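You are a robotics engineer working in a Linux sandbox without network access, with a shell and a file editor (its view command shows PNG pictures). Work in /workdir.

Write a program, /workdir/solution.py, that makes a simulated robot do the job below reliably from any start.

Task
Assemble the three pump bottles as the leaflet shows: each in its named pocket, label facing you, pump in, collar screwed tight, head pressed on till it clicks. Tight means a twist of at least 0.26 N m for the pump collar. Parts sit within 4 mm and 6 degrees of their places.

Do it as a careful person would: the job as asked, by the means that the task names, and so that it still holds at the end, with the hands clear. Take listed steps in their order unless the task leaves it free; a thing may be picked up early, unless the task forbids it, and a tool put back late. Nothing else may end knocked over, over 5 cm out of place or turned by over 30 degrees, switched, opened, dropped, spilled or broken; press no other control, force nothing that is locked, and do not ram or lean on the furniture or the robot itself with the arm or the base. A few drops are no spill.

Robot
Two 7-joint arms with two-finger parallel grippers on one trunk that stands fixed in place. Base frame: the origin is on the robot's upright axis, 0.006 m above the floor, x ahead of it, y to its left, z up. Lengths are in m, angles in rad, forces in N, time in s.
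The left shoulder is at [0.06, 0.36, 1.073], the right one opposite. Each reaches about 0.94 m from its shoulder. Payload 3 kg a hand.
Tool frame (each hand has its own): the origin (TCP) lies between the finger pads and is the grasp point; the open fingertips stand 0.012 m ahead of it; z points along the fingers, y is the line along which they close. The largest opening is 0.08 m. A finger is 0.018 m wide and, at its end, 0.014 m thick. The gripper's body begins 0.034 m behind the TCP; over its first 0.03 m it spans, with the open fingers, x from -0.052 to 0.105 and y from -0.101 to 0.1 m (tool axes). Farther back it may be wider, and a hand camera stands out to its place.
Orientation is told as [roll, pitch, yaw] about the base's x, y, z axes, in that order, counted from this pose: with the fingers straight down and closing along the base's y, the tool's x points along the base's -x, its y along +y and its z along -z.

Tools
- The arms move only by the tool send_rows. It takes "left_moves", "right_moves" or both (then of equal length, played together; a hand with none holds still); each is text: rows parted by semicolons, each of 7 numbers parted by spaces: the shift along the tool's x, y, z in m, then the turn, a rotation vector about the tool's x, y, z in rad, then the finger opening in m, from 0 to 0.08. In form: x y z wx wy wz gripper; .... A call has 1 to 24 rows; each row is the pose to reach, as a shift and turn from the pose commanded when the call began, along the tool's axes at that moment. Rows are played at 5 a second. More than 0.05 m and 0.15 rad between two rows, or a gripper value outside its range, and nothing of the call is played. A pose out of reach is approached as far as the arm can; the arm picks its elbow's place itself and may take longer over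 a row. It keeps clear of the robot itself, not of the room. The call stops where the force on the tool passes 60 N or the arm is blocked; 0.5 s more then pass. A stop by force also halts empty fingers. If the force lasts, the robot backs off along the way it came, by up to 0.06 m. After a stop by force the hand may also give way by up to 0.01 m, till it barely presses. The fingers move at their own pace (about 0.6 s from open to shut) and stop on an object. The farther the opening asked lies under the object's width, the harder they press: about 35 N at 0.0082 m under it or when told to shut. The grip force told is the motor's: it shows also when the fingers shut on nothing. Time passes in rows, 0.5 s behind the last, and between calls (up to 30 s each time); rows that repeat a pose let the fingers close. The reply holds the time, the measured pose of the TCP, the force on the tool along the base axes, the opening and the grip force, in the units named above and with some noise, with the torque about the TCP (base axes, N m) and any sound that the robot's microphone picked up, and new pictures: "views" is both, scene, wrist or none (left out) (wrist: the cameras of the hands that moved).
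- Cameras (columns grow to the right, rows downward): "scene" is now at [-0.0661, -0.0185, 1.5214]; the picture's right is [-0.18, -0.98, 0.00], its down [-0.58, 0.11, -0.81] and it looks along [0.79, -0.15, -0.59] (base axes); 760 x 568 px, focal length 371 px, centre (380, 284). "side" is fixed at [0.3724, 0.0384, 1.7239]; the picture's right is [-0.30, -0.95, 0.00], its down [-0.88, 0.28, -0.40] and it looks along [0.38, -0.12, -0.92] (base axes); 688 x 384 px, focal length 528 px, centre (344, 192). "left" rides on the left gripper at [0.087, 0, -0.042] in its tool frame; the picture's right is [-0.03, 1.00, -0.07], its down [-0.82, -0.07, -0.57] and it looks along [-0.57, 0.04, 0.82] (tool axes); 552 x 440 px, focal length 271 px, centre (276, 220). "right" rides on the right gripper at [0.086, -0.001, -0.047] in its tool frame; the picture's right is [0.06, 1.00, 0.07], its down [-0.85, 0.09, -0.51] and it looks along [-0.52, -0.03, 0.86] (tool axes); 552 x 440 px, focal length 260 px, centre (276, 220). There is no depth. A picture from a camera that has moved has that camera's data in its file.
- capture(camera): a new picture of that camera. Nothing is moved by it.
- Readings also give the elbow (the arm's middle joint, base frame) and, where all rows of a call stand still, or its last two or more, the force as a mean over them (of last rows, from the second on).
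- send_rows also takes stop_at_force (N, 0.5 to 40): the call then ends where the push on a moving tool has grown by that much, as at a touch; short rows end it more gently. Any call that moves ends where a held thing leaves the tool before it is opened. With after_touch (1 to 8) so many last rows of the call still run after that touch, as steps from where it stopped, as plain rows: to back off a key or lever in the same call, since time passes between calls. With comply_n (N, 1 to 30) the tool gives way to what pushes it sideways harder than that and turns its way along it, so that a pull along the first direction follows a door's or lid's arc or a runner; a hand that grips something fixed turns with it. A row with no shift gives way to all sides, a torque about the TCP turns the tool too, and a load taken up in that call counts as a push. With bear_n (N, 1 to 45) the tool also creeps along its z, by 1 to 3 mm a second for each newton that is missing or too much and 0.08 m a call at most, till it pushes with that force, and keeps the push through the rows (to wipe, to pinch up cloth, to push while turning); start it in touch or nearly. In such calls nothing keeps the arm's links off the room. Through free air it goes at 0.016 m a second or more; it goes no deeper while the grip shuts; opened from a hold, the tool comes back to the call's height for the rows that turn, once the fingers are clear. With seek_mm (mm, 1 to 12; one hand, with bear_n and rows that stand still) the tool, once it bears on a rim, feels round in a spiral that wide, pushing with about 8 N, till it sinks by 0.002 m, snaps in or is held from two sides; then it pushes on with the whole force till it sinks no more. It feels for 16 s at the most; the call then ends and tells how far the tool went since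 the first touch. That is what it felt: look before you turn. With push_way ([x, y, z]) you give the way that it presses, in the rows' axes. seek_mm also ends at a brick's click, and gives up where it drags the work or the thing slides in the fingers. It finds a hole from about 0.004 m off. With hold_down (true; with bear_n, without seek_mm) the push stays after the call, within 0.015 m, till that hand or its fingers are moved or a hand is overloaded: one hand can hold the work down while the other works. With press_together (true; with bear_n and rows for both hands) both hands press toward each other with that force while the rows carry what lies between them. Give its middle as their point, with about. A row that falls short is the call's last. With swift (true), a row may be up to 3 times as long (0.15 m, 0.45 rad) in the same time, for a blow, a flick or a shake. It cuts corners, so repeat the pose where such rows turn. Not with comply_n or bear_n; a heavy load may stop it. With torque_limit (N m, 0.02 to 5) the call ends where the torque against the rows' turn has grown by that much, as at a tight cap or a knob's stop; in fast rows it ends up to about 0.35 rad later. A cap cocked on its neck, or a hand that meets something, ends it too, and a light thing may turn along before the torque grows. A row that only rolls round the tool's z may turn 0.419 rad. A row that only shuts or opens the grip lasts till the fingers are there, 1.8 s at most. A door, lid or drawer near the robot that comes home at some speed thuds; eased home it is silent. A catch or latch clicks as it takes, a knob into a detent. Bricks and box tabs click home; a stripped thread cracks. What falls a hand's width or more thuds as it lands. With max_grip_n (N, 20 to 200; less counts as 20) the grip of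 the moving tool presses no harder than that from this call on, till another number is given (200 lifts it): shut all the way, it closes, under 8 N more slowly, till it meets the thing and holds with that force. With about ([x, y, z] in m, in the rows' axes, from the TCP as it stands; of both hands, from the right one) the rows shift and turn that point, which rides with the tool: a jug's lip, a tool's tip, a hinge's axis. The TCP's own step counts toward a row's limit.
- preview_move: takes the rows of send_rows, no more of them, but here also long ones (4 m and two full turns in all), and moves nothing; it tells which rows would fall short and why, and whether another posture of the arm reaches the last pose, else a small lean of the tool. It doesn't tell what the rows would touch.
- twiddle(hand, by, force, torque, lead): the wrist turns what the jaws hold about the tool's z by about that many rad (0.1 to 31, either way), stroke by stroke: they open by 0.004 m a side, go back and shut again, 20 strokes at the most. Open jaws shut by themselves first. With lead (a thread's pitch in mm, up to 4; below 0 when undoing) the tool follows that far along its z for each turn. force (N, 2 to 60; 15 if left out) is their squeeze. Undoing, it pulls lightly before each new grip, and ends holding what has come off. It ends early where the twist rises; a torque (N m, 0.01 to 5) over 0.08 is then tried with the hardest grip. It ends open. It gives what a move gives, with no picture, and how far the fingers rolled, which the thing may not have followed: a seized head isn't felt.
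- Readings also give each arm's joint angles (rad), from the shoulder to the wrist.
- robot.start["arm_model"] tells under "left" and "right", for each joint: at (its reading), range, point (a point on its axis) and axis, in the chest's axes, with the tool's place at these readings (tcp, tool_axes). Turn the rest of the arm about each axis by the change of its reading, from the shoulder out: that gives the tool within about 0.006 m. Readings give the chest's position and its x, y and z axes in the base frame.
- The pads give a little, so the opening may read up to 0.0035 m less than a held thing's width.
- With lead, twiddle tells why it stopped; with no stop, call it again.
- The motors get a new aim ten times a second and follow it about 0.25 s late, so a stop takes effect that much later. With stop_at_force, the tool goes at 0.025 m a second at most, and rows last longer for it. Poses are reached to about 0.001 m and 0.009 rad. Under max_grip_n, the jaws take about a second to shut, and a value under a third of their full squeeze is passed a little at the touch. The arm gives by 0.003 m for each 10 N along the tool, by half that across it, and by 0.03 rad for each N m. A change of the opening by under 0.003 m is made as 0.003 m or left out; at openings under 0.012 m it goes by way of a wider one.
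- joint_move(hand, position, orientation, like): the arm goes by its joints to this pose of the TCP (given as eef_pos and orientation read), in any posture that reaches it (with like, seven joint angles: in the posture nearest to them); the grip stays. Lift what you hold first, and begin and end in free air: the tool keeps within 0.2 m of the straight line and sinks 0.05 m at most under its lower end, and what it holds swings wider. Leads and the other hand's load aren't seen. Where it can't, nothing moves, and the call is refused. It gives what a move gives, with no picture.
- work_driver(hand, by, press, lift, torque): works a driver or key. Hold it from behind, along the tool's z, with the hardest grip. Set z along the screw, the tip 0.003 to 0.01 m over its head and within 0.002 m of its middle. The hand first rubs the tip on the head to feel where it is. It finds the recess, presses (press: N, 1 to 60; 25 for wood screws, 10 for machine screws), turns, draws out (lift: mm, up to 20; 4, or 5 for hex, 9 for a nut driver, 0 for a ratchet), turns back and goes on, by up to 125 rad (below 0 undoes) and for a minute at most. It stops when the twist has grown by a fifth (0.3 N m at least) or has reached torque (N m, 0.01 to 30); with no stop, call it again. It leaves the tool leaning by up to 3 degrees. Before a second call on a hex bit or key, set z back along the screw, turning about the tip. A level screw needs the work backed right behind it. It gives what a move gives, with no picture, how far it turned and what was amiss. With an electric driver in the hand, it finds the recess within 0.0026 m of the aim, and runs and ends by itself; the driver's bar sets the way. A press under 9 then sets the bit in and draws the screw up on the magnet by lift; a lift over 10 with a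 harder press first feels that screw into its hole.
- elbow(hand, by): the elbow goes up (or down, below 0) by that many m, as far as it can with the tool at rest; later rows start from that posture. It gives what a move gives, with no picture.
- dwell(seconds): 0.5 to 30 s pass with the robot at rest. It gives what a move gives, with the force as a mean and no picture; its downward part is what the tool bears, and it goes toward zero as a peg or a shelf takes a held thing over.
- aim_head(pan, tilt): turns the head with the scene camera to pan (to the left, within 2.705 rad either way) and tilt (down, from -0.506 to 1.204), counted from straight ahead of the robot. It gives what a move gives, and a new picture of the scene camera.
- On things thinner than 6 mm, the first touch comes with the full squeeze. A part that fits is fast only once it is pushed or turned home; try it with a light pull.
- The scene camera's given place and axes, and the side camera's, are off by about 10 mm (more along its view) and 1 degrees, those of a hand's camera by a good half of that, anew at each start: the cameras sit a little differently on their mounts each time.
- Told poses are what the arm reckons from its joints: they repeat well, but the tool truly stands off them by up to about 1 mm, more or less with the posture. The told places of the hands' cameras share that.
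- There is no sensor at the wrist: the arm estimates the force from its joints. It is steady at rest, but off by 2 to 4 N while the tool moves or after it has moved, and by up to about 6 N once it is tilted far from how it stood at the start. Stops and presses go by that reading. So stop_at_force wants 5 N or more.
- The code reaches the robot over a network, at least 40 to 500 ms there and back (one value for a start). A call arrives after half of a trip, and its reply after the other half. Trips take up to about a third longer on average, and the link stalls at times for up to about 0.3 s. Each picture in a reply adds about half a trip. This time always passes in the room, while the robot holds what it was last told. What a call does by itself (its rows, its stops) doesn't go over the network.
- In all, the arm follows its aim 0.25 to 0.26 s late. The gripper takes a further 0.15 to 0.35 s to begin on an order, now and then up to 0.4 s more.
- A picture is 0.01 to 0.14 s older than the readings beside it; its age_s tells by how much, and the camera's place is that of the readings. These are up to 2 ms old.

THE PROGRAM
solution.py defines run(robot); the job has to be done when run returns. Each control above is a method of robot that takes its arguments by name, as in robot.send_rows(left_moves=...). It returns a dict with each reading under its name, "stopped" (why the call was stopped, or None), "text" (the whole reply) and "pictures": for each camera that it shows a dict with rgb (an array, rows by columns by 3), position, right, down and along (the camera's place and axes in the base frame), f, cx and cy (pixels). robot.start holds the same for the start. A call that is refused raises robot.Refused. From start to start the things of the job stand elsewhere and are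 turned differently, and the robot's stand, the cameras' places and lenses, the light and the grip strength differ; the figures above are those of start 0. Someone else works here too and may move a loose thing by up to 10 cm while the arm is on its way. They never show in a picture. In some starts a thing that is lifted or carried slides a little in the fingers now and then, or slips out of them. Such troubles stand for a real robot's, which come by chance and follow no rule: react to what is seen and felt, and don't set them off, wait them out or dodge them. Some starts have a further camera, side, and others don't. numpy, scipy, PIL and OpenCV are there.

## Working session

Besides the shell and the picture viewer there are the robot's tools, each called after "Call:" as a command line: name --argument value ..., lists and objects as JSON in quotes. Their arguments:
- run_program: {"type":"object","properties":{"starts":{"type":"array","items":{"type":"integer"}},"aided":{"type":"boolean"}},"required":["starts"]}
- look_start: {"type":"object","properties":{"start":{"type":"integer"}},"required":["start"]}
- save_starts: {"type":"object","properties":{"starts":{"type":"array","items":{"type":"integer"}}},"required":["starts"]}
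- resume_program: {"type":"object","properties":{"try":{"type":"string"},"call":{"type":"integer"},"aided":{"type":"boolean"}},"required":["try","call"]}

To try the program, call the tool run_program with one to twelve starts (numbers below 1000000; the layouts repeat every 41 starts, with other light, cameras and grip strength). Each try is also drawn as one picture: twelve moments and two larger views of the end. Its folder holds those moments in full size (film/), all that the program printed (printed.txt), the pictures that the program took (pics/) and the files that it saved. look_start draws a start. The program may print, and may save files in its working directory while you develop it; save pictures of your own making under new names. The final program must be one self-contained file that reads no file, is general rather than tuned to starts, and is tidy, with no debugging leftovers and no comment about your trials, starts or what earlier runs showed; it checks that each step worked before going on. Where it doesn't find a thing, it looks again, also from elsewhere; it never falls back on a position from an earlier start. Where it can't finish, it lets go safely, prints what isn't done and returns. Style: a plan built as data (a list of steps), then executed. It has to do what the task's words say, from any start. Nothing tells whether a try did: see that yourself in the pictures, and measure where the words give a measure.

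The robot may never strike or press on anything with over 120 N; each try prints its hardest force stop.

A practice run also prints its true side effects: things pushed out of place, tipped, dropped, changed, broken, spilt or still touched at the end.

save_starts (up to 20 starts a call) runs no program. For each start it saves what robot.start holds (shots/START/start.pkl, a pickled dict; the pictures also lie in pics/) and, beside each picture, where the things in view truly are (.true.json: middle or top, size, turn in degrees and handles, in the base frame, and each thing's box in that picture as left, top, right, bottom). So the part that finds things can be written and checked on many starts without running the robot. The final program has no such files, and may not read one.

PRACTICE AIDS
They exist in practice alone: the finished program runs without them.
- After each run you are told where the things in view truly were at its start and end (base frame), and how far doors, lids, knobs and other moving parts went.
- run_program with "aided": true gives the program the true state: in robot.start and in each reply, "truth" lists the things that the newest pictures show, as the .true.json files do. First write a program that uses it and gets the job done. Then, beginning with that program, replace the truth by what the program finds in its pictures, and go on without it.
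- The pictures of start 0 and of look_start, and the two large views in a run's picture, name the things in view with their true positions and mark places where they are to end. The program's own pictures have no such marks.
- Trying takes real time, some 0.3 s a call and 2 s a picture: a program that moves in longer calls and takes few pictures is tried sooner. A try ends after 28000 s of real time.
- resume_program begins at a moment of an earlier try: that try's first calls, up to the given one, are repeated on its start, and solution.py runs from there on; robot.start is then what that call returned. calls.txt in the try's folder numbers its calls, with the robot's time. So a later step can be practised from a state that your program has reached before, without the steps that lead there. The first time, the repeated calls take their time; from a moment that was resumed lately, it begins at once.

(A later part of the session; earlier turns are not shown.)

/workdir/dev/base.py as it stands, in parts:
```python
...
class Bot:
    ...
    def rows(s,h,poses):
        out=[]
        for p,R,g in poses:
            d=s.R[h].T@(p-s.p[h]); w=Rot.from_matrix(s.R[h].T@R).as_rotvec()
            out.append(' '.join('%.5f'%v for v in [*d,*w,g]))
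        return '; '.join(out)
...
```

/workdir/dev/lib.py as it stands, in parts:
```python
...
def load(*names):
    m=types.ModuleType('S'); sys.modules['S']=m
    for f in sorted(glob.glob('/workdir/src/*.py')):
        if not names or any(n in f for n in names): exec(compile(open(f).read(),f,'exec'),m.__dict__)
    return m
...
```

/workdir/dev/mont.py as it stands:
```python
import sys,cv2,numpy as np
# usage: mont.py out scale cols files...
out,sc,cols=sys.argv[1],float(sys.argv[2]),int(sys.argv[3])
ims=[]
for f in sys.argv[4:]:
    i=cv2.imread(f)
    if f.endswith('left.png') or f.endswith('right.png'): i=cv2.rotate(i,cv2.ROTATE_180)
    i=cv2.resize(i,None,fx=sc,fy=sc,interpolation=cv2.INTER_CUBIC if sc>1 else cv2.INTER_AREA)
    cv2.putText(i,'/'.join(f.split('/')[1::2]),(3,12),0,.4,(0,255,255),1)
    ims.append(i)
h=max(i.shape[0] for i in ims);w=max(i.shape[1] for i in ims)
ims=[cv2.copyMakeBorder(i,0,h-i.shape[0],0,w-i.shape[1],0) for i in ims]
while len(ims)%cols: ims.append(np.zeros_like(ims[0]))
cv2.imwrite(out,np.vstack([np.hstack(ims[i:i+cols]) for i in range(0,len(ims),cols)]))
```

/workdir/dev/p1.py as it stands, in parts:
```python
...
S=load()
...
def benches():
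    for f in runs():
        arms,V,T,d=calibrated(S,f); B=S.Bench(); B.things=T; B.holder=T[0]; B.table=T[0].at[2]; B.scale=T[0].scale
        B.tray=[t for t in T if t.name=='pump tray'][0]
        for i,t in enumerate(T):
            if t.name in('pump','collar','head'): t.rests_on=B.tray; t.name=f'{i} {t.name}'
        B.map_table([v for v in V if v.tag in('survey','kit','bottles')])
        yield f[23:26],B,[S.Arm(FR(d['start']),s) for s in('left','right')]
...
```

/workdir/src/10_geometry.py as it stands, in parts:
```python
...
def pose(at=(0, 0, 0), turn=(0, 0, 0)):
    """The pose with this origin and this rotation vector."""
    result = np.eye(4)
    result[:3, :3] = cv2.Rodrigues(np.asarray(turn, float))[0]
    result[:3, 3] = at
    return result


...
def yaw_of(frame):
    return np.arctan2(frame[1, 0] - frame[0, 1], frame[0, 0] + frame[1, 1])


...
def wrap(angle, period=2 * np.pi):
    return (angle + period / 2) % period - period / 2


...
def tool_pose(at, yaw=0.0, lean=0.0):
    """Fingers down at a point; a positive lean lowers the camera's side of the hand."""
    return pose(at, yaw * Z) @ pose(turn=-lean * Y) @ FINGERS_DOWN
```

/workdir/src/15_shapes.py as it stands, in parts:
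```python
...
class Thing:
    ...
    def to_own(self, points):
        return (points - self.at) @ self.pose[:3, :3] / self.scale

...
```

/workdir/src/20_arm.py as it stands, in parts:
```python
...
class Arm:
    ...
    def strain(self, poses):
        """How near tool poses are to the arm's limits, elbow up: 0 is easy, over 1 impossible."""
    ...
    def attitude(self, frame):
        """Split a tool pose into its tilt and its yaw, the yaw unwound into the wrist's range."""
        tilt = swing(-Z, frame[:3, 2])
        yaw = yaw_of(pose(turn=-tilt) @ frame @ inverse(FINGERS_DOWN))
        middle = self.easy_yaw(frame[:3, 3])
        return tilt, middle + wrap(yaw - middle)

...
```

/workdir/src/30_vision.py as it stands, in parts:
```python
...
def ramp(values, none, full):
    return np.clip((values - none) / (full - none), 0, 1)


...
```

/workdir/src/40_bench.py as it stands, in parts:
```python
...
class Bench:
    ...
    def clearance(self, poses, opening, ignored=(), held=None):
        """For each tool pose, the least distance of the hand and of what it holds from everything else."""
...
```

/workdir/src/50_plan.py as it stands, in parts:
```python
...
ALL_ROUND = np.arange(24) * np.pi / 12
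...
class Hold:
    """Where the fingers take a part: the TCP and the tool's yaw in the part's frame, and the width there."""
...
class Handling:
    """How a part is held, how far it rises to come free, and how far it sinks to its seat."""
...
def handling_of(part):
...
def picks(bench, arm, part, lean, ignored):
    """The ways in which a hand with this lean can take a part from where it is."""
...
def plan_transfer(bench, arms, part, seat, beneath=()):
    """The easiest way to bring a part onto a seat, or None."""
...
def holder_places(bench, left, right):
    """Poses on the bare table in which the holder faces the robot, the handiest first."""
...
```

```bash
cd /workdir && cat src/50_plan.py; cat dev/lib.py dev/p1.py; ls dev runs | head -100
```

```text
# ---------------------------------------------------------------- choosing grips, ways and places

FACING_ROBOT = -np.pi / 2
HOVER = 0.07
ALL_ROUND = np.arange(24) * np.pi / 12
LEANS = (0, 0.1, -0.1, 0.2, -0.2, 0.3, -0.3, 0.4, -0.4)
MOST_STRAIN = 0.95


@dataclass(frozen=True)
class Hold:
    """Where the fingers take a part: the TCP and the tool's yaw in the part's frame, and the width there."""
    at: tuple
    yaw: float
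    width: float
    cost: float = 0.0


@dataclass(frozen=True)
class Handling:
    """How a part is held, how far it rises to come free, and how far it sinks to its seat."""
    holds: list
    spare_opening: float
    lift: float
    entry: float
    lean_cost: float
    slants: tuple = (0,)


def handling_of(part):
    size = part.scale
    if part.shape is HOLDER:
        height = HOLDER_TOP * size - 0.008
        walls = [Hold((0, side * 0.0363 * size, height), yaw, 0.0193 * size) for side in SIDES for yaw in (0, np.pi)]
        dividers = [Hold((side * POCKET_PITCH * size / 2, 0, height), way * np.pi / 2, 0.0307 * size)
                    for side in SIDES for way in SIDES]
        return Handling(walls + dividers, 0.02, 0.035, 0.035, 1.5)
    if part.shape is PUMP:
        length = TUBE_LENGTH * size + 0.012
        return Handling([Hold((0, 0, 0.0175), yaw, 0.0132 * size) for yaw in ALL_ROUND], 0.02, length, length, 6)
    if part.shape is COLLAR:
        holds = [Hold((0, 0, 0.0165), yaw, 0.036 * size) for yaw in ALL_ROUND]
        return Handling(holds, 0.012, 0, (STEM_TOP + COLLAR_LOOSE) * size + 0.008, 3, (0, 0.6, -0.6))
    if part.shape is HEAD:
        holds = [Hold((0, 0, 0.018 * size), side * np.pi / 2 + skew, 0.0246 * size, abs(skew))
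                 for side in SIDES for skew in (0, 0.25, -0.25, 0.5, -0.5)]
        return Handling(holds, 0.012, 0, HEAD_DEPTH * size + 0.008, 3, (0, 0.6, -0.6))
    holds = [Hold((0, 0, BOTTLE_TOP * size + 0.001), yaw, 0.0274 * size) for yaw in ALL_ROUND]
    return Handling(holds, 0.02, 0.04, (HOLDER_TOP - POCKET_FLOOR) * size + 0.012, 5)


@dataclass
class Transfer:
    """A way to bring a part to its seat: tool is the grip in the part's frame, turn the part's on the seat."""
    cost: float
    arm: Arm
    tool: np.ndarray
    width: float
    opening: float
    way: np.ndarray
    path: list
    turn: float = 0.0


def strain_cost(strain):
    return np.where(strain > MOST_STRAIN, np.inf, strain ** 2)


def gap_cost(gap):
    return np.where(gap < 0.002, np.inf, 2 * ramp(gap, 0.014, 0.002) ** 2)


def path_cost(bench, arm, path, opening, ignored):
    cost = strain_cost(arm.strain(np.array(path)).max())
    if np.isinf(cost):
        return np.inf
    aside = abs(wrap(arm.attitude(path[0])[1] - arm.bearing(path[0][:3, 3])))
    return float(cost + 0.05 * aside + gap_cost(bench.clearance(path, opening, ignored).min()))


def rising(tool, height, way=Z):
    return [shifted(tool, part * way) for part in np.linspace(0, height, int(height / 0.025) + 2)]


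def picks(bench, arm, part, lean, ignored):
    """The ways in which a hand with this lean can take a part from where it is."""
    handling = handling_of(part)
    for hold in handling.holds:
        tool, opening = tool_pose(hold.at, hold.yaw, lean), hold.width + handling.spare_opening
        grip = part.pose @ tool
        options = []
        for slant in handling.slants:
            way = unit(Z + slant * np.cross(grip[:3, 1], Z))
            path = rising(grip, max(HOVER, handling.lift), way)
            path += rising(path[-1], 0.05)[1:] if slant else []
            cost = path_cost(bench, arm, path, opening, ignored) + 0.3 * abs(slant)
            options.append(Transfer(cost + hold.cost + handling.lean_cost * abs(lean), arm, tool, hold.width,
                                    opening, way, path))
            if cost < 0.3:
                break
        best = min(options, key=lambda option: option.cost)
        if np.isfinite(best.cost):
            yield best


def plan_transfer(bench, arms, part, seat, beneath=()):
    """The easiest way to bring a part onto a seat, or None."""
    handling, ignored = handling_of(part), (part, *beneath)
    best, place_costs = None, {}
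    for lean, arm in itertools.product(LEANS, arms):
        if best and best.cost < handling.lean_cost * abs(lean):
            break
        for pick in picks(bench, arm, part, lean, (part,)):
            for turn in (0,) if part.shape.period else ALL_ROUND:
                tool = seat @ pose(turn=turn * Z) @ pick.tool
                key = arm, tuple(np.round(tool, 4).flat)
                if key not in place_costs:
                    place_costs[key] = path_cost(bench, arm, rising(tool, handling.entry), pick.opening, ignored)
                if pick.cost + place_costs[key] < (best.cost if best else np.inf):
                    best = replace(pick, cost=pick.cost + place_costs[key], turn=turn)
    return best


def reach_cost(arm, points, lean_cost):
    """How hard it is for an arm to work at each of these points."""
    return np.min([strain_cost(arm.strain(np.array([tool_pose(at, arm.bearing(at), lean) for at in points])))
                   + lean_cost * lean for lean in (0, 0.1, 0.2, 0.3)], axis=0)


def crowding_cost(bench, arm, part, feet):
    """How hard it is to pick a part up when a bottle stands at each of these points."""
    ignored = [thing for thing in bench.things if thing is part or bench.tray not in (thing, thing.rests_on)]
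    heights, radii = bench.scale * np.array([(0.05, 0.085, 0.13, 0.16), (0.03, 0.03, 0.018, 0.018)])
    column = feet[:, None] + heights[:, None] * Z
    costs = np.full(len(feet), 4.0)
    for pick in (pick for lean in LEANS[:7] for pick in picks(bench, arm, part, lean, ignored)):
        open_ = costs > pick.cost
        own = np.array([carry(inverse(tool), column[open_]) for tool in pick.path])
        gaps = np.min([prism.distance(own) - radii for prism in HAND_BODY], axis=(0, 1, 3))
        costs[open_] = np.minimum(costs[open_], pick.cost + gap_cost(gaps))
    return costs


def holder_places(bench, left, right):
    """Poses on the bare table in which the holder faces the robot, the handiest first."""
    holder = bench.holder
    outline = holder.scale * HOLDER.points[::3]
    places, costs = [], []
    for yaw in FACING_ROBOT + np.array([0, 0.12, -0.12, 0.24, -0.24]):
        centres = GROUND[::2, ::2][bench.room[::2, ::2] > 0.045] + bench.table * Z
        centres = centres[np.all([norm(centres - arm.shoulder) < 0.92 for arm in (left, right)], axis=0)]
        room = bench.room[ground_cells(centres[:, None] + carry(pose(turn=yaw * Z), outline))].min(axis=1)
        places += [upright(*centre, yaw) for centre in centres[room > 0.008]]
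        costs.extend(3 * abs(yaw - FACING_ROBOT) + 2 * ramp(room[room > 0.008], 0.04, 0.005) ** 2)
    if abs(wrap(yaw_of(holder.pose) - FACING_ROBOT)) < 0.1:
        places, costs = places + [holder.pose], costs + [-0.3]
    if not places:
        return []
    feet = np.array([carry(place, holder.scale * POCKET_PITCH * np.outer(ROW, X)) for place in places])
    spots, index = np.unique(np.round(feet.reshape(-1, 3) / 0.008) * 0.008, axis=0, return_inverse=True)
    index = index.reshape(-1, 3)
    reach = reach_cost(left, spots + 0.17 * bench.scale * Z, 5) + reach_cost(right, spots + 0.27 * bench.scale * Z, 8)
    costs = costs + np.minimum(reach, 6)[index].sum(axis=1)
    for part in bench.things:
        if part.shape in (COLLAR, HEAD):
            costs += crowding_cost(bench, right, part, spots)[index].max(axis=1)
    return [places[each] for each in np.argsort(costs)]


def within_reach(arm, tool):
    """The tool pose, drawn toward the shoulder as far as it has to be."""
    inward = -level(arm.bearing(tool[:3, 3]))
    return next((each for each in rising(tool, 0.15, inward) if arm.strain(each) < MOST_STRAIN), tool)


def route(bench, arm, goal):
    """Corners of a clear way for the hand and its load to a pose, as low as it can be."""
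    start = arm.pose
    held = arm.held and replace(arm.held, pose=arm.held_pose)

    def gap(*corners):
        path = [corners[0]] + arm.lines(corners, 0.02, 0.14)
        if arm.strain(np.array(path)).max() > max(1, arm.strain(start) + 0.02):
            return -1
        return bench.clearance(path, max(arm.opening, arm.width), (arm.held,), held).min()

    least = min(0.008, gap(start), gap(goal)) - 0.002
    for height in np.arange(min(start[2, 3], goal[2, 3]), max(start[2, 3], bench.table + 0.45), 0.02):
        up, over = (within_reach(arm, shifted(end, (height - end[2, 3]) * Z)) if height > end[2, 3] else end
                    for end in (start, goal))
        turns = [[shifted(over, up[:3, 3] - over[:3, 3])], [shifted(up, over[:3, 3] - up[:3, 3])]]
        for between in [[]] + turns * (arm.held is bench.holder):
            if gap(up, *between, over) > 0.015 and min(gap(start, up), gap(over, goal)) > least:
                return [corner for corner in (up, *between, over) if corner is not start and corner is not goal] + [goal]
    raise Trouble(f"there is no clear way for the {arm.side} hand")


def vantages(bench, arm, target, distance, azimuth, pitch):
    """Poses from which a hand's camera looks at a point, nearest to the wished direction first."""
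    mount = arm.mount
    for turn, nod in sorted(itertools.product((0, 0.25, -0.25, 0.5, -0.5), (0, 0.15, -0.15, 0.3, -0.3)), key=norm):
        along = np.sin(pitch + nod) * level(azimuth + turn) - np.cos(pitch + nod) * Z
        tool = tool_pose((0, 0, 0), azimuth + turn, pitch + nod - np.arctan2(-mount[0, 2], mount[2, 2]))
        tool = shifted(tool, target - distance * along - (tool @ mount)[:3, 3])
        if tool[0, 3] > 0.33 and arm.strain(tool) < 0.7 and bench.clearance([tool], WIDE_OPEN)[0] > 0.02:
            yield np.hypot(turn, nod) + arm.strain(tool), tool
import sys,glob,pickle,numpy as np,cv2,types
np.set_printoptions(precision=4,suppress=True,linewidth=170)
def load(*names):
    m=types.ModuleType('S'); sys.modules['S']=m
    for f in sorted(glob.glob('/workdir/src/*.py')):
        if not names or any(n in f for n in names): exec(compile(open(f).read(),f,'exec'),m.__dict__)
    return m
def runs(pat='01[89]'): return sorted(glob.glob(f'/workdir/runs/{pat}_start*/data.pkl'))
class FakeArm:
    def __init__(s,S,side,mount): s.S=S; s.side=side; s.told_mount=mount; s.mount_error=np.zeros(6); s.width=.08; s.held=None; s.balance=None
    @property
    def mount(s): return s.told_mount@s.S.pose(s.mount_error[:3],s.mount_error[3:])
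def true_things(S,T):
    h=[t for t in T if 'holder' in t['name']][0]; k=h['size'][0]/.26; tz=(h['centre'][2]-.018*k+h['foot_top_z'][0]+h['foot_top_z'][1]-.036*k)/3
    out=[]
    for t in T:
        n=t['name']; x,y,z=t['centre']; a=np.radians(t['yaw'])
        if 'holder' in n: sh,z,n=S.HOLDER,tz,'holder'
        elif n.endswith('bottle'): sh,z,n=S.BOTTLES[n.split()[0]],z-.058*k,n.split()[0]+' bottle'
        elif 'dip' in n: sh,z,n=S.PUMP,tz+.12*k,'pump'
        elif 'collar' in n: sh,z,n=S.COLLAR,tz+.005*k,'collar'
        elif 'head' in n: sh,z,n=S.HEAD,tz+.005*k,'head'; x,y=np.array([x,y])+.01275*k*np.array([-np.sin(a),np.cos(a)])
        elif n=='pump tray': sh,z=S.PUMP_TRAY,tz
        else: continue
        out.append(S.Thing(n,sh,S.upright(x,y,z,a),k))
    return out
def dataset(S,f):
    d=pickle.load(open(f,'rb')); arms={}; V=[]
    for l in d['log'][1::-1]+d['log'][2:]:
        a=arms.setdefault(l['side'],FakeArm(S,l['side'],l['mount'])); a.width=l['width']
        v=S.View(a,l['pic']); v.tag=l['tag']; v.rgb=l['pic']['rgb']; V.append(v)
    V[:2]=V[1::-1]
    return arms,V,true_things(S,d['things']),d
def overlay(S,v,things,allt=None,s=3,crop=None,size=None):
    im=cv2.resize(v.rgb[...,::-1],None,fx=s,fy=s,interpolation=cv2.INTER_CUBIC)
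    for t in things:
        p=v.edges(t,allt or things)["point"]
        for q in v.project(p): cv2.circle(im,tuple(int(round(c)) for c in (q+.5)*s-.5),1,(255,0,255),-1)
    if crop is not None:
        c=(v.project(np.array(crop))*s).astype(int); w,h=size
        im=cv2.getRectSubPix(im,(w,h),(float(np.clip(c[0],0,im.shape[1]-1)),float(np.clip(c[1],0,im.shape[0]-1))))
    return cv2.rotate(im,cv2.ROTATE_180)
def grid(ims,cols,out='/workdir/view/a.png'):
    ims=list(ims)
    while len(ims)%cols: ims.append(np.zeros_like(ims[0]))
    cv2.imwrite(out,np.vstack([np.hstack(ims[i:i+cols]) for i in range(0,len(ims),cols)]))
def calibrated(S,f):
    arms,V,T,d=dataset(S,f); m,P=pickle.load(open(f.replace('data','cal'),'rb'))
    for s in arms: arms[s].mount_error=m[s]
    for t,(p,k) in zip(T,P): t.pose,t.scale=p,k
    return arms,V,T,d
from lib import *
import time
S=load()
class FR:
    def __init__(s,start): s.start=start
def benches():
    for f in runs():
        arms,V,T,d=calibrated(S,f); B=S.Bench(); B.things=T; B.holder=T[0]; B.table=T[0].at[2]; B.scale=T[0].scale
        B.tray=[t for t in T if t.name=='pump tray'][0]
        for i,t in enumerate(T):
            if t.name in('pump','collar','head'): t.rests_on=B.tray; t.name=f'{i} {t.name}'
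        B.map_table([v for v in V if v.tag in('survey','kit','bottles')])
        yield f[23:26],B,[S.Arm(FR(d['start']),s) for s in('left','right')]
def desc(t): return '--' if t is None else '%s%.1f/%.1f'%(t.arm.side[0],S.tilt_of(t.tool@S.FINGERS_DOWN),t.cost)
if __name__=='__main__':
  ims=[]
  for n,B,A in benches():
    t0=time.time(); k=B.scale; P=S.holder_places(B,*A); t1=time.time()
    o=[desc(S.plan_transfer(B,A,B.holder,P[0]))]; B.holder.pose=P[0]; stacks=[[B.holder] for _ in range(3)]
    im=cv2.cvtColor(np.uint8(np.where(B.room>0,100+np.minimum(B.room*1500,155),0)),cv2.COLOR_GRAY2BGR); im[S.ground_cells(B.backdrop)]=(0,0,255)
    for t in B.things: im[S.ground_cells(t.to_base(t.shape.points))]=(0,200,0)
    ims.append(im[::-1,::-1])
    for kind,z in(('bottle',.01),('pump',.126),('collar',.121),('head',.153)):
        for i,t in enumerate([t for t in B.things if t.name.endswith(kind)]):
            seat=P[0]@S.pose(((i-1)*.084*k,0,z*k)); o.append(desc(S.plan_transfer(B,A,t,seat,stacks[i]))); t.pose=seat; stacks[i].append(t)
    print(n,'%.0f %.0f'%(t1-t0,time.time()-t1),P[0][:2,3].round(2),round(np.degrees(S.yaw_of(P[0]))),*o)
  grid([cv2.resize(i,None,fx=1.4,fy=1.4) for i in ims],4)
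dev:
base.py
collect.py
lib.py
maps.py
mont.py
p1.py
stats.py
stats2.py
t1.py
t2.py
t3.py
t4.py
t5.py
t6.py
v1.py
v2.py
v3.py
v4.py
v5.py
v6.py
v7.py
v8.py
v9.py

runs:
003_start3
004_start10
006_start0
007_start0
008_start0
009_start0
010_start0
011_start0
012_start0
013_start0
014_start0
015_start0
016_start0
017_start100
017_start101
017_start102
017_start103
018_start100
018_start101
018_start102
018_start103
019_start124
019_start127
019_start130
019_start133
019_start136
019_start139
019_start147
019_start150
019_start153
019_start157
```

View /workdir/start0/pics/000_scene.png

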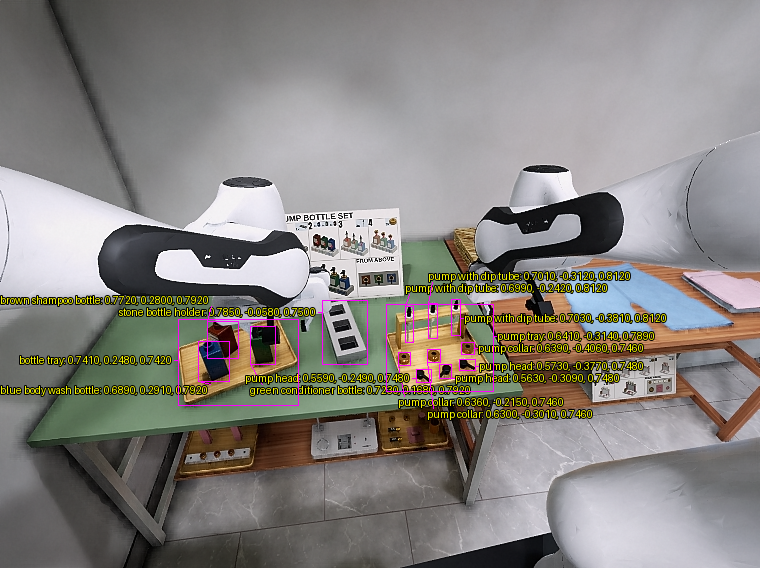

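```bash
cd /workdir && cat dev/collect.py dev/v8.py; ls runs/018_start100 runs/018_start100/pics; cat dev/t6.py dev/base.py
```

```text
import pickle
LOG=[]
def vantage(arm,target,dist,az,pitch):
    along=np.sin(pitch)*level(az)-np.cos(pitch)*Z
    m=arm.mount; nat=np.arctan2(-m[0,2],m[2,2])
    T=tool_pose((0,0,0),az,pitch-nat)
    return shifted(T,np.array(target)-dist*along-(T@m)[:3,3])
def run(robot):
    L,R=Arm(robot,'left'),Arm(robot,'right')
    T={}
    def snap(a,tag):
        r=robot.capture(camera=a.side)
        LOG.append(dict(side=a.side,pic=dict(r['pictures'][a.side]),tool=a.pose,width=a.width,truth=r.get('truth'),tag=tag,mount=a.told_mount))
        for t in r['truth']: T[(t['name'],round(t['centre'][1],2) if t['name'] in('pump head','pump collar','pump with dip tube') else 0)]=t
    def get(n): return [t for t in T.values() if n in t['name']]
    def park(a): a.move(shifted(a.aim,Z*max(0,1.03-a.aim[2,3])),tool_pose((.42,.42*a.sign,1.1)))
    def look(a,c,d,az,p,tag):
        g=vantage(a,c,d,az,p)
        if a.strain(g)>.9 or g[0,3]>.85: print('skip',tag); return
        try: a.move(shifted(a.aim,Z*max(0,.95-a.aim[2,3])),shifted(g,Z*max(0,.95-g[2,3])),g)
        except Trouble as e: print(e,a.strain(g),a.reply['text'][-100:])
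        snap(a,tag)
    park(L)
    for a,ys in((R,(-.30,-.05)),(L,(.18,.45))):
        for y in ys:
            a.move(tool_pose((.62,y,1.1),0,-.15)); snap(a,'survey')
        c=np.array(get('holder')[0]['centre']); b=a.bearing(c)
        for az,p,d in((-1.1,.6,.3),(0,.15,.25),(0,.9,.36),(1.1,.6,.3)):
            look(a,c,d,b+az*a.sign*-1,p,'holder')
        if a is R:
            t=get('pump tray')[0]; c=np.array(t['centre']); az=np.radians(t['yaw']+90)
            look(a,c,.25,az,.6,'kit'); look(a,c,.25,az+.9,.5,'kit')
            c=np.array(get('dip')[0]['centre'])+Z*.04; look(a,c,.16,az,.6,'pump')
            c=np.array(get('collar')[1]['centre']); look(a,c,.2,az,.55,'collar')
            c=np.array(get('head')[1]['centre']); look(a,c,.15,az,.55,'head')
        else:
            c=np.mean([t['centre'] for t in T.values() if t['name'].endswith('bottle')],0)
            for az in(0,-1.1,1.1): look(a,c,.28,az,.6,'bottles')
        park(a)
    for t in robot.capture(camera='scene')['truth']: T.setdefault((t['name'],0),t) if 'leaflet' in t['name'] else 0
    pickle.dump(dict(log=LOG,things=list(T.values()),start={k:v for k,v in robot.start.items()}),open('data.pkl','wb'))
from lib import *
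import time
S=load(); ims=[]
for f in runs():
    arms,V,T,d=dataset(S,f); t0=time.time(); B=S.Bench()
    O=[v for v in V if v.tag=='survey']; A=O+[v for v in V if v.tag in('kit','bottles')]
    try:
        B.find_holder(O); e0=((B.holder.at-T[0].at)*1e3).round(0); t1=time.time()
        B.find_parts(O[2:],O[:2]); t2=time.time(); ag=min(t.agreement for t in B.things if t is not B.tray)
        B.calibrate(A,.03); t3=time.time(); B.map_table(A)
    except S.Trouble as e: print(f,e); continue
    E=np.array([min((t.at-x.at for x in T if x.shape is t.shape),key=S.norm) for t in B.things])*1e3
    lab=[]
    for c in S.COLOURS:
        b=B.named(c+' bottle'); tr=[x for x in T if x.shape is b.shape][0]; q=int(round((S.yaw_of(tr.pose)-S.yaw_of(b.pose))/(np.pi/2)))
        lab.append(np.roll(B.read_label(b,A),-q).round(1))
    ev,order=B.read_plates(A); q=int(round((S.yaw_of(T[0].pose)-S.yaw_of(B.holder.pose))/np.pi))
    print(f[23:26],np.diff([t0,t1,t2,t3,time.time()]).round(0),e0,'%.2f'%ag,E.mean(0).round(1),abs(E[:,:2]).max().round(1),'%.3f'%(B.scale/T[0].scale),*lab,np.roll(ev,q).round(1),order==S.COLOURS)
    im=cv2.cvtColor(np.uint8(np.where(B.room>0,100+np.minimum(B.room*1500,155),0)),cv2.COLOR_GRAY2BGR); im[S.ground_cells(B.backdrop)]=(0,0,255)
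    for t in d['things']:
        if 'tray' in t['name'] or 'leaf' in t['name'] or 'holder' in t['name']:
            b=S.box(*t['size'][:2],0,0); im[S.ground_cells(S.carry(S.upright(*t['centre'],np.radians(t['yaw'])),b.edges['point']))]=(0,255,0)
    ims.append(im[::-1,::-1]); pickle.dump((B.room,B.backdrop),open(f.replace('data','map'),'wb'))
grid([cv2.resize(i,None,fx=1.4,fy=1.4) for i in ims],4)
runs/018_start100:
cal.pkl
calls.txt
data.pkl
film
film.png
map.pkl
pics
printed.txt
solution.py

runs/018_start100/pics:
000_left.json
000_left.png
000_right.json
000_right.png
000_scene.json
000_scene.png
000_side.json
000_side.png
003_right.json
003_right.png
006_right.json
006_right.png
008_right.json
008_right.png
010_right.json
010_right.png
013_right.json
013_right.png
015_right.json
015_right.png
017_right.json
017_right.png
020_right.json
020_right.png
024_left.json
024_left.png
026_left.json
026_left.png
029_left.json
029_left.png
031_left.json
031_left.png
034_left.json
034_left.png
036_left.json
036_left.png
039_left.json
039_left.png
041_left.json
041_left.png
044_scene.json
044_scene.png
def run(robot):
    b=Bot(robot)
    b.go('right',[.5,-.2,1.05],Y(0),.05)
    b.go('left',[.5,.2,1.13],Y(-np.pi/2))
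    b.go('left',[.5,.04,1.15],rpy2R([0,-.9,-np.pi/2]),views='wrist')
    for a in(45,90,135):
        b.go('right',R=Y(np.radians(a))); robot.capture(camera='left')
    b.go('right',R=Y(0)); b.go('right',R=Y(-np.pi/2)); robot.capture(camera='left')
    b.go('right',R=Y(0)); b.go('right',[.5,-.17,1.08],R=rpy2R([1.5,0,0])); robot.capture(camera='left'); print(b.last['text'])
import numpy as np, pickle
from scipy.spatial.transform import Rotation as Rot
R0=np.diag([-1.,1.,-1.])
def rpy2R(o): return Rot.from_euler('xyz',o).as_matrix()@R0
def R2rpy(R): return Rot.from_matrix(R@R0.T).as_euler('xyz')
class Bot:
    def __init__(s,robot):
        s.r=robot; s.last=robot.start
        s.p={h:np.array(s.last[h+'_eef_pos'],float) for h in('left','right')}
        s.R={h:rpy2R(s.last[h+'_orientation']) for h in('left','right')}
        s.g={h:min(.08,s.last[h+'_width']) for h in('left','right')}
    def pos(s,h): return np.array(s.last[h+'_eef_pos'])
    def rot(s,h): return rpy2R(s.last[h+'_orientation'])
    def rows(s,h,poses):
        out=[]
        for p,R,g in poses:
            d=s.R[h].T@(p-s.p[h]); w=Rot.from_matrix(s.R[h].T@R).as_rotvec()
            out.append(' '.join('%.5f'%v for v in [*d,*w,g]))
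        return '; '.join(out)
    def go(s,h,p=None,R=None,g=None,step=.04,turn=.14,hold=0,views='none',**kw):
        p=s.p[h] if p is None else np.array(p,float); R=s.R[h] if R is None else R; g=s.g[h] if g is None else g
        p0,Ra=s.p[h].copy(),s.R[h].copy()
        w=Rot.from_matrix(Ra.T@R).as_rotvec()
        n=max(1,int(np.ceil(max(np.linalg.norm(p-p0)/step,np.linalg.norm(w)/turn))))
        P=[(p0+(p-p0)*k/n,Ra@Rot.from_rotvec(w*k/n).as_matrix(),g) for k in range(1,n+1)]+[(p,R,g)]*hold
        while P:
            c,P=P[:20],P[20:]
            s.last=s.r.send_rows(**{h+'_moves':s.rows(h,c)},views=views if not P else 'none',**kw)
            s.p[h],s.R[h],s.g[h]=c[-1]
            if s.last['stopped']:
                s.p[h],s.R[h]=s.pos(h),s.rot(h); break
        return s.last
def brief(r,h,tag=''):
    known=('clock','left_','right_','chest','head pan','left joints','right joints')
    extra=[l for l in r['text'].split('\n') if not l.startswith(known)]
    print(tag,r['clock'],r[h+'_eef_pos'],r[h+'_orientation'],'F',r[h+'_ft_force'],'M',r[h+'_moment'],'w',r[h+'_width'],r[h+'_finger_force'],*[e[:250] if "by as much" not in e else "TOUCH" for e in extra])
def truth(robot,name=None,show=False):
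    T={}
    for c in('side',):
        for t in robot.capture(camera=c)['truth']: T[(t['name'],tuple(t['centre']))]=t
    T=[t for t in T.values() if name is None or name in t['name']]
    if show:
        for t in T: print('  T',t['name'][:12],t['centre'],t['yaw'],t['tilt'],t['foot_top_z'])
    return T
def Y(a): return rpy2R([0,0,a])
def U(a): return np.array([np.cos(a),np.sin(a),0])
Z=np.array([0,0,1.])
def cam_in_tool(robot,h):
    s=robot.start; c=s['pictures'][h]; R=rpy2R(s[h+'_orientation']); p=np.array(s[h+'_eef_pos'])
    return R.T@(c['position']-p), R.T@np.stack([c['right'],c['down'],c['along']],1)
def YL(a,l): return rpy2R([0,-l,a])
def sync(b,h,r): b.last=r; b.p[h]=b.pos(h); b.R[h]=b.rot(h); b.g[h]=min(.08,r[h+'_width']); return r
```

```bash
cd /workdir/dev && cat > p2.py <<'EOF'
from p1 import *
import os
def cached():
    if not os.path.exists('/tmp/places.pkl'):
        P={}
        for n,B,A in benches(): P[n]=S.holder_places(B,*A)[0]
        pickle.dump(P,open('/tmp/places.pkl','wb'))
    return pickle.load(open('/tmp/places.pkl','rb'))
if __name__=='__main__':
  PL=cached()
  for n,B,A in benches():
    k=B.scale; P=PL[n]; B.holder.pose=P; stacks=[[B.holder] for _ in range(3)]
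    for kind,z in(('bottle',.01),('pump',.126),('collar',.121),('head',.153)):
        parts=[t for t in B.things if t.name.endswith(kind)]
        for i,t in enumerate(parts):
            seat=P@S.pose(((i-1)*.084*k,0,z*k))
            if kind in('collar','head') and S.plan_transfer(B,A,t,seat,stacks[i]) is None:
                pk=[p for lean in S.LEANS for p in S.picks(B,A[1],t,lean,(t,))]
                loc=B.tray.to_own(t.at)
                print(n,kind,i,'picks',len(pk),'loc',loc.round(3),'at',t.at.round(2),'yaw',round(np.degrees(S.wrap(S.yaw_of(t.pose)-S.yaw_of(P)))),'seat',seat[:2,3].round(2),sorted({round(np.degrees(A[1].attitude(p.path[0])[1])/10)*10 for p in pk}))
            t.pose=seat; stacks[i].append(t)
EOF
timeout 560 python p2.py
```

```text
100 collar 0 picks 0 loc [-0.103 -0.009  0.004] at [ 0.71 -0.03  0.74] yaw 173 seat [0.57 0.2 ] []
100 head 0 picks 0 loc [-0.094 -0.086  0.004] at [ 0.64 -0.05  0.74] yaw 57 seat [0.57 0.2 ] []
100 head 1 picks 0 loc [-0.011 -0.077  0.004] at [ 0.66 -0.13  0.74] yaw 97 seat [0.57 0.12] []
100 head 2 picks 0 loc [ 0.075 -0.097  0.004] at [ 0.65 -0.21  0.74] yaw 126 seat [0.57 0.04] []
101 head 2 picks 0 loc [ 0.055 -0.096  0.004] at [ 0.62 -0.2   0.75] yaw 153 seat [0.59 0.08] []
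102 head 0 picks 0 loc [-0.092 -0.084  0.004] at [ 0.6  -0.1   0.74] yaw 94 seat [0.61 0.2 ] []
103 collar 0 picks 0 loc [-0.093  0.012  0.005] at [ 0.78 -0.21  0.75] yaw 82 seat [0.66 0.11] []
103 head 0 picks 0 loc [-0.105 -0.087  0.004] at [ 0.69 -0.17  0.75] yaw 67 seat [0.66 0.11] []
124 head 1 picks 0 loc [ 0.002 -0.083  0.004] at [ 0.64 -0.28  0.74] yaw 80 seat [0.65 0.03] []
127 collar 1 picks 0 loc [0.017 0.004 0.005] at [ 0.73 -0.16  0.74] yaw 72 seat [0.59 0.13] []
130 head 0 picks 0 loc [-0.06  -0.082  0.004] at [ 0.67 -0.1   0.74] yaw -94 seat [0.61 0.23] []
130 head 1 picks 0 loc [ 0.005 -0.089  0.005] at [ 0.66 -0.16  0.74] yaw -128 seat [0.62 0.14] []
139 collar 1 picks 0 loc [ 0.021 -0.012  0.005] at [ 0.72 -0.22  0.74] yaw -66 seat [0.63 0.11] []
139 head 0 picks 0 loc [-0.068 -0.094  0.004] at [ 0.66 -0.12  0.74] yaw 77 seat [0.63 0.19] []
147 collar 0 picks 0 loc [-0.083  0.014  0.005] at [ 0.72 -0.    0.75] yaw -122 seat [0.6  0.25] []
150 collar 0 picks 0 loc [-0.081  0.014  0.004] at [ 0.71 -0.01  0.73] yaw 14 seat [0.61 0.25] []
153 collar 0 picks 0 loc [-0.1   -0.     0.005] at [ 0.69 -0.04  0.73] yaw -135 seat [0.6 0.2] []
153 head 0 picks 0 loc [-0.103 -0.044  0.004] at [ 0.65 -0.04  0.73] yaw 37 seat [0.6 0.2] []
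157 head 2 picks 0 loc [ 0.073 -0.082  0.005] at [ 0.62 -0.27  0.74] yaw 69 seat [0.6  0.02] []
```

```bash
cd /workdir/dev && cat > p3.py <<'EOF'
from p2 import *
PL=cached()
def why(B,arm,t):
    H=S.handling_of(t); rows=[]
    for lean in (0,.2,-.2):
      for h in H.holds:
        g=t.pose@S.tool_pose(h.at,h.yaw,lean); op=h.width+H.spare_opening
        gaps={o.name:B.clearance([g],op,[x for x in B.things if x is not o])[0] for o in B.things if o is not t}
        gaps['floor']=B.clearance([g],op,B.things)[0]-1e-6
        w=min(gaps,key=gaps.get)
        rows.append((gaps[w],w,lean,round(np.degrees(arm.attitude(g)[1])),round(float(arm.strain(g)),2)))
    rows.sort(reverse=True)
    return [('%.3f'%r[0],)+r[1:] for r in rows[:2]], [('%.3f'%r[0],)+r[1:] for r in rows if r[4]<.95][:2]
for n,B,A in benches():
    if n not in('100','101','103','124','127','130','147'): continue
    k=B.scale; P=PL[n]; B.holder.pose=P; stacks=[[B.holder] for _ in range(3)]
    for kind,z in(('bottle',.01),('pump',.126),('collar',.121),('head',.153)):
        parts=[t for t in B.things if t.name.endswith(kind)]
        for i,t in enumerate(parts):
            seat=P@S.pose(((i-1)*.084*k,0,z*k))
            if kind in('collar','head') and not [p for lean in S.LEANS for p in S.picks(B,A[1],t,lean,(t,))]:
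                print(n,kind,i,*why(B,A[1],t))
            t.pose=seat; stacks[i].append(t)
EOF
timeout 560 python p3.py
```

```text
100 collar 0 [('0.001', 'pump tray', 0.2, -52, 0.53), ('-0.004', 'pump tray', 0, -37, 0.0)] [('0.001', 'pump tray', 0.2, -52, 0.53), ('-0.004', 'pump tray', 0, -37, 0.0)]
100 head 0 [('-0.003', 'pump tray', 0.2, 57, 0.0), ('-0.003', 'pump tray', 0, 237, 1.41)] [('-0.003', 'pump tray', 0.2, 57, 0.0), ('-0.003', 'pump tray', 0, 57, 0.0)]
100 head 1 [('0.000', 'pump tray', 0.2, 69, 0.0), ('0.000', 'pump tray', -0.2, -111, 1.45)] [('0.000', 'pump tray', 0.2, 69, 0.0), ('-0.000', 'pump tray', 0.2, -54, 0.52)]
100 head 2 [('0.001', 'pump tray', 0.2, 98, 0.0), ('0.001', 'pump tray', 0.2, -82, 1.14)] [('0.001', 'pump tray', 0.2, 98, 0.0), ('0.001', 'pump tray', 0, 98, 0.0)]
101 head 2 [('-0.002', 'pump tray', 0.2, 2, 0.14), ('-0.002', 'pump tray', -0.2, 182, 0.14)] [('-0.002', 'pump tray', 0.2, 2, 0.14), ('-0.002', 'pump tray', -0.2, 182, 0.14)]
103 collar 0 [('-0.001', 'pump tray', 0.2, -38, 0.0), ('-0.003', 'pump tray', 0.2, -53, 0.12)] [('-0.001', 'pump tray', 0.2, -38, 0.0), ('-0.003', 'pump tray', 0.2, -53, 0.12)]
103 head 0 [('-0.005', 'pump tray', -0.2, 95, 0.0), ('-0.005', 'pump tray', -0.2, -99, 0.96)] [('-0.005', 'pump tray', -0.2, 95, 0.0), ('-0.005', 'pump tray', 0.2, 81, 0.0)]
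124 head 1 [('-0.000', 'pump tray', 0.2, 51, 0.0), ('-0.000', 'pump tray', -0.2, 231, 1.53)] [('-0.000', 'pump tray', 0.2, 51, 0.0), ('-0.001', 'pump tray', 0, 51, 0.0)]
127 collar 1 [('0.000', '11 collar', 0.2, -12, 0.0), ('-0.003', 'pump tray', 0.2, -27, 0.0)] [('0.000', '11 collar', 0.2, -12, 0.0), ('-0.003', 'pump tray', 0.2, -27, 0.0)]
130 head 0 [('0.000', 'pump tray', 0.2, 121, 0.0), ('0.000', 'pump tray', 0, 121, 0.0)] [('0.000', 'pump tray', 0.2, 121, 0.0), ('0.000', 'pump tray', 0, 121, 0.0)]
130 head 1 [('-0.001', 'pump tray', 0.2, 30, 0.0), ('-0.001', 'pump tray', -0.2, 210, 1.06)] [('-0.001', 'pump tray', 0.2, 30, 0.0), ('-0.002', 'pump tray', 0, 30, 0.0)]
147 collar 0 [('-0.001', 'pump tray', 0.2, 20, 0.0), ('-0.002', 'pump tray', 0.2, 5, 0.0)] [('-0.001', 'pump tray', 0.2, 20, 0.0), ('-0.002', 'pump tray', 0.2, 5, 0.0)]
```

```bash
cd /workdir && python - <<'EOF'
import re
p='src/50_plan.py'; s=open(p).read()
s=s.replace("""        holds = [Hold((0, 0, 0.0165), yaw, 0.036 * size) for yaw in ALL_ROUND]
        return Handling(holds, 0.012, 0,""","""        holds = [Hold((0, 0, height), yaw, 0.036 * size, cost)
                 for height, cost in ((0.017, 0), (0.011 * size + 0.0135, 2)) for yaw in ALL_ROUND]
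        return Handling(holds, 0.009, 0,""")
s=s.replace("""        holds = [Hold((0, 0, 0.018 * size), side * np.pi / 2 + skew, 0.0246 * size, abs(skew))
                 for side in SIDES for skew in (0, 0.25, -0.25, 0.5, -0.5)]
        return Handling(holds, 0.012, 0,""","""        holds = [Hold((0, 0, height), side * np.pi / 2 + skew, 0.0246 * size, cost + abs(skew))
                 for height, cost in ((0.019 * size, 0), (0.011 * size + 0.0135, 1))
                 for side in SIDES for skew in (0, 0.25, -0.25, 0.5, -0.5)]
        return Handling(holds, 0.009, 0,""")
s=s.replace("gap < 0.002, np.inf, 2 * ramp(gap, 0.014, 0.002)","gap < 0.001, np.inf, 2 * ramp(gap, 0.012, 0.001)")
open(p,'w').write(s)
EOF
cd dev; timeout 560 python p2.py; grep -h "finger\|groove" -i ../start0/*.txt 2>/dev/null | head -3; ls ../view ../runs/016_start0/pics
```

```text
100 head 2 picks 0 loc [ 0.075 -0.097  0.004] at [ 0.65 -0.21  0.74] yaw 126 seat [0.57 0.04] []
127 collar 1 picks 0 loc [0.017 0.004 0.005] at [ 0.73 -0.16  0.74] yaw 72 seat [0.59 0.13] []
139 head 0 picks 0 loc [-0.068 -0.094  0.004] at [ 0.66 -0.12  0.74] yaw 77 seat [0.63 0.19] []
150 head 0 picks 0 loc [-0.077 -0.099  0.004] at [ 0.61 -0.03  0.73] yaw 108 seat [0.61 0.25] []
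../runs/016_start0/pics:
227_side.json
227_side.png
228_right.json
228_right.png
230_right.json
230_right.png
232_right.json
232_right.png
237_right.json
237_right.png
239_right.json
239_right.png
247_right.json
247_right.png
252_right.json
252_right.png
255_right.json
255_right.png
257_right.json
257_right.png
261_right.json
261_right.png
263_right.json
263_right.png
266_right.json
266_right.png
270_right.json
270_right.png

../view:
a.png
b.png
```

```bash
cd /workdir/dev && sed -i "s/if n not in(.*): continue/if n not in('100','127','139','150'): continue/; s/for lean in (0,.2,-.2)/for lean in (0,.2,-.2,.3,.4)/; s/rows\[:2\]\], /rows[:0]], /; s/if r\[4\]<.95\]\[:2\]/if r[4]<.95][:6]/" p3.py && timeout 560 python p3.py; cd ..; python dev/mont.py view/a.png 1 3 runs/016_start0/pics/2{28,32,39,52,57,66}_right.png
```

```text
100 head 2 [] [('0.001', 'pump tray', 0, 155, 0.0), ('0.001', 'pump tray', 0, 141, 0.0), ('0.001', 'pump tray', 0, 126, 0.0), ('0.001', 'pump tray', 0, 112, 0.0), ('0.001', 'pump tray', 0, 98, 0.0), ('0.001', 'pump tray', 0, -25, 0.0)]
127 collar 1 [] [('0.001', '11 collar', 0.2, -12, 0.0), ('0.001', '11 collar', 0.3, -12, 0.0), ('0.000', '11 collar', 0.2, -12, 0.0), ('-0.000', '11 collar', 0.3, -12, 0.0), ('-0.000', 'pump tray', 0.4, -27, 0.0), ('-0.001', '11 collar', 0.4, -12, 0.05)]
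139 head 0 [] [('0.001', 'pump tray', 0, 106, 0.0), ('0.001', 'pump tray', 0, 91, 0.0), ('0.001', 'pump tray', 0, 77, 0.0), ('0.001', 'pump tray', 0, 63, 0.0), ('0.001', 'pump tray', 0, 48, 0.0), ('0.001', 'pump tray', 0.4, 63, 0.0)]
150 head 0 [] [('0.001', 'pump tray', 0.2, 87, 0.0), ('0.001', 'pump tray', -0.2, 115, 0.0), ('0.001', 'pump tray', 0.3, 87, 0.0), ('0.001', 'pump tray', 0, 144, 0.0), ('0.001', 'pump tray', 0, 129, 0.0), ('0.001', 'pump tray', 0, 115, 0.0)]
```

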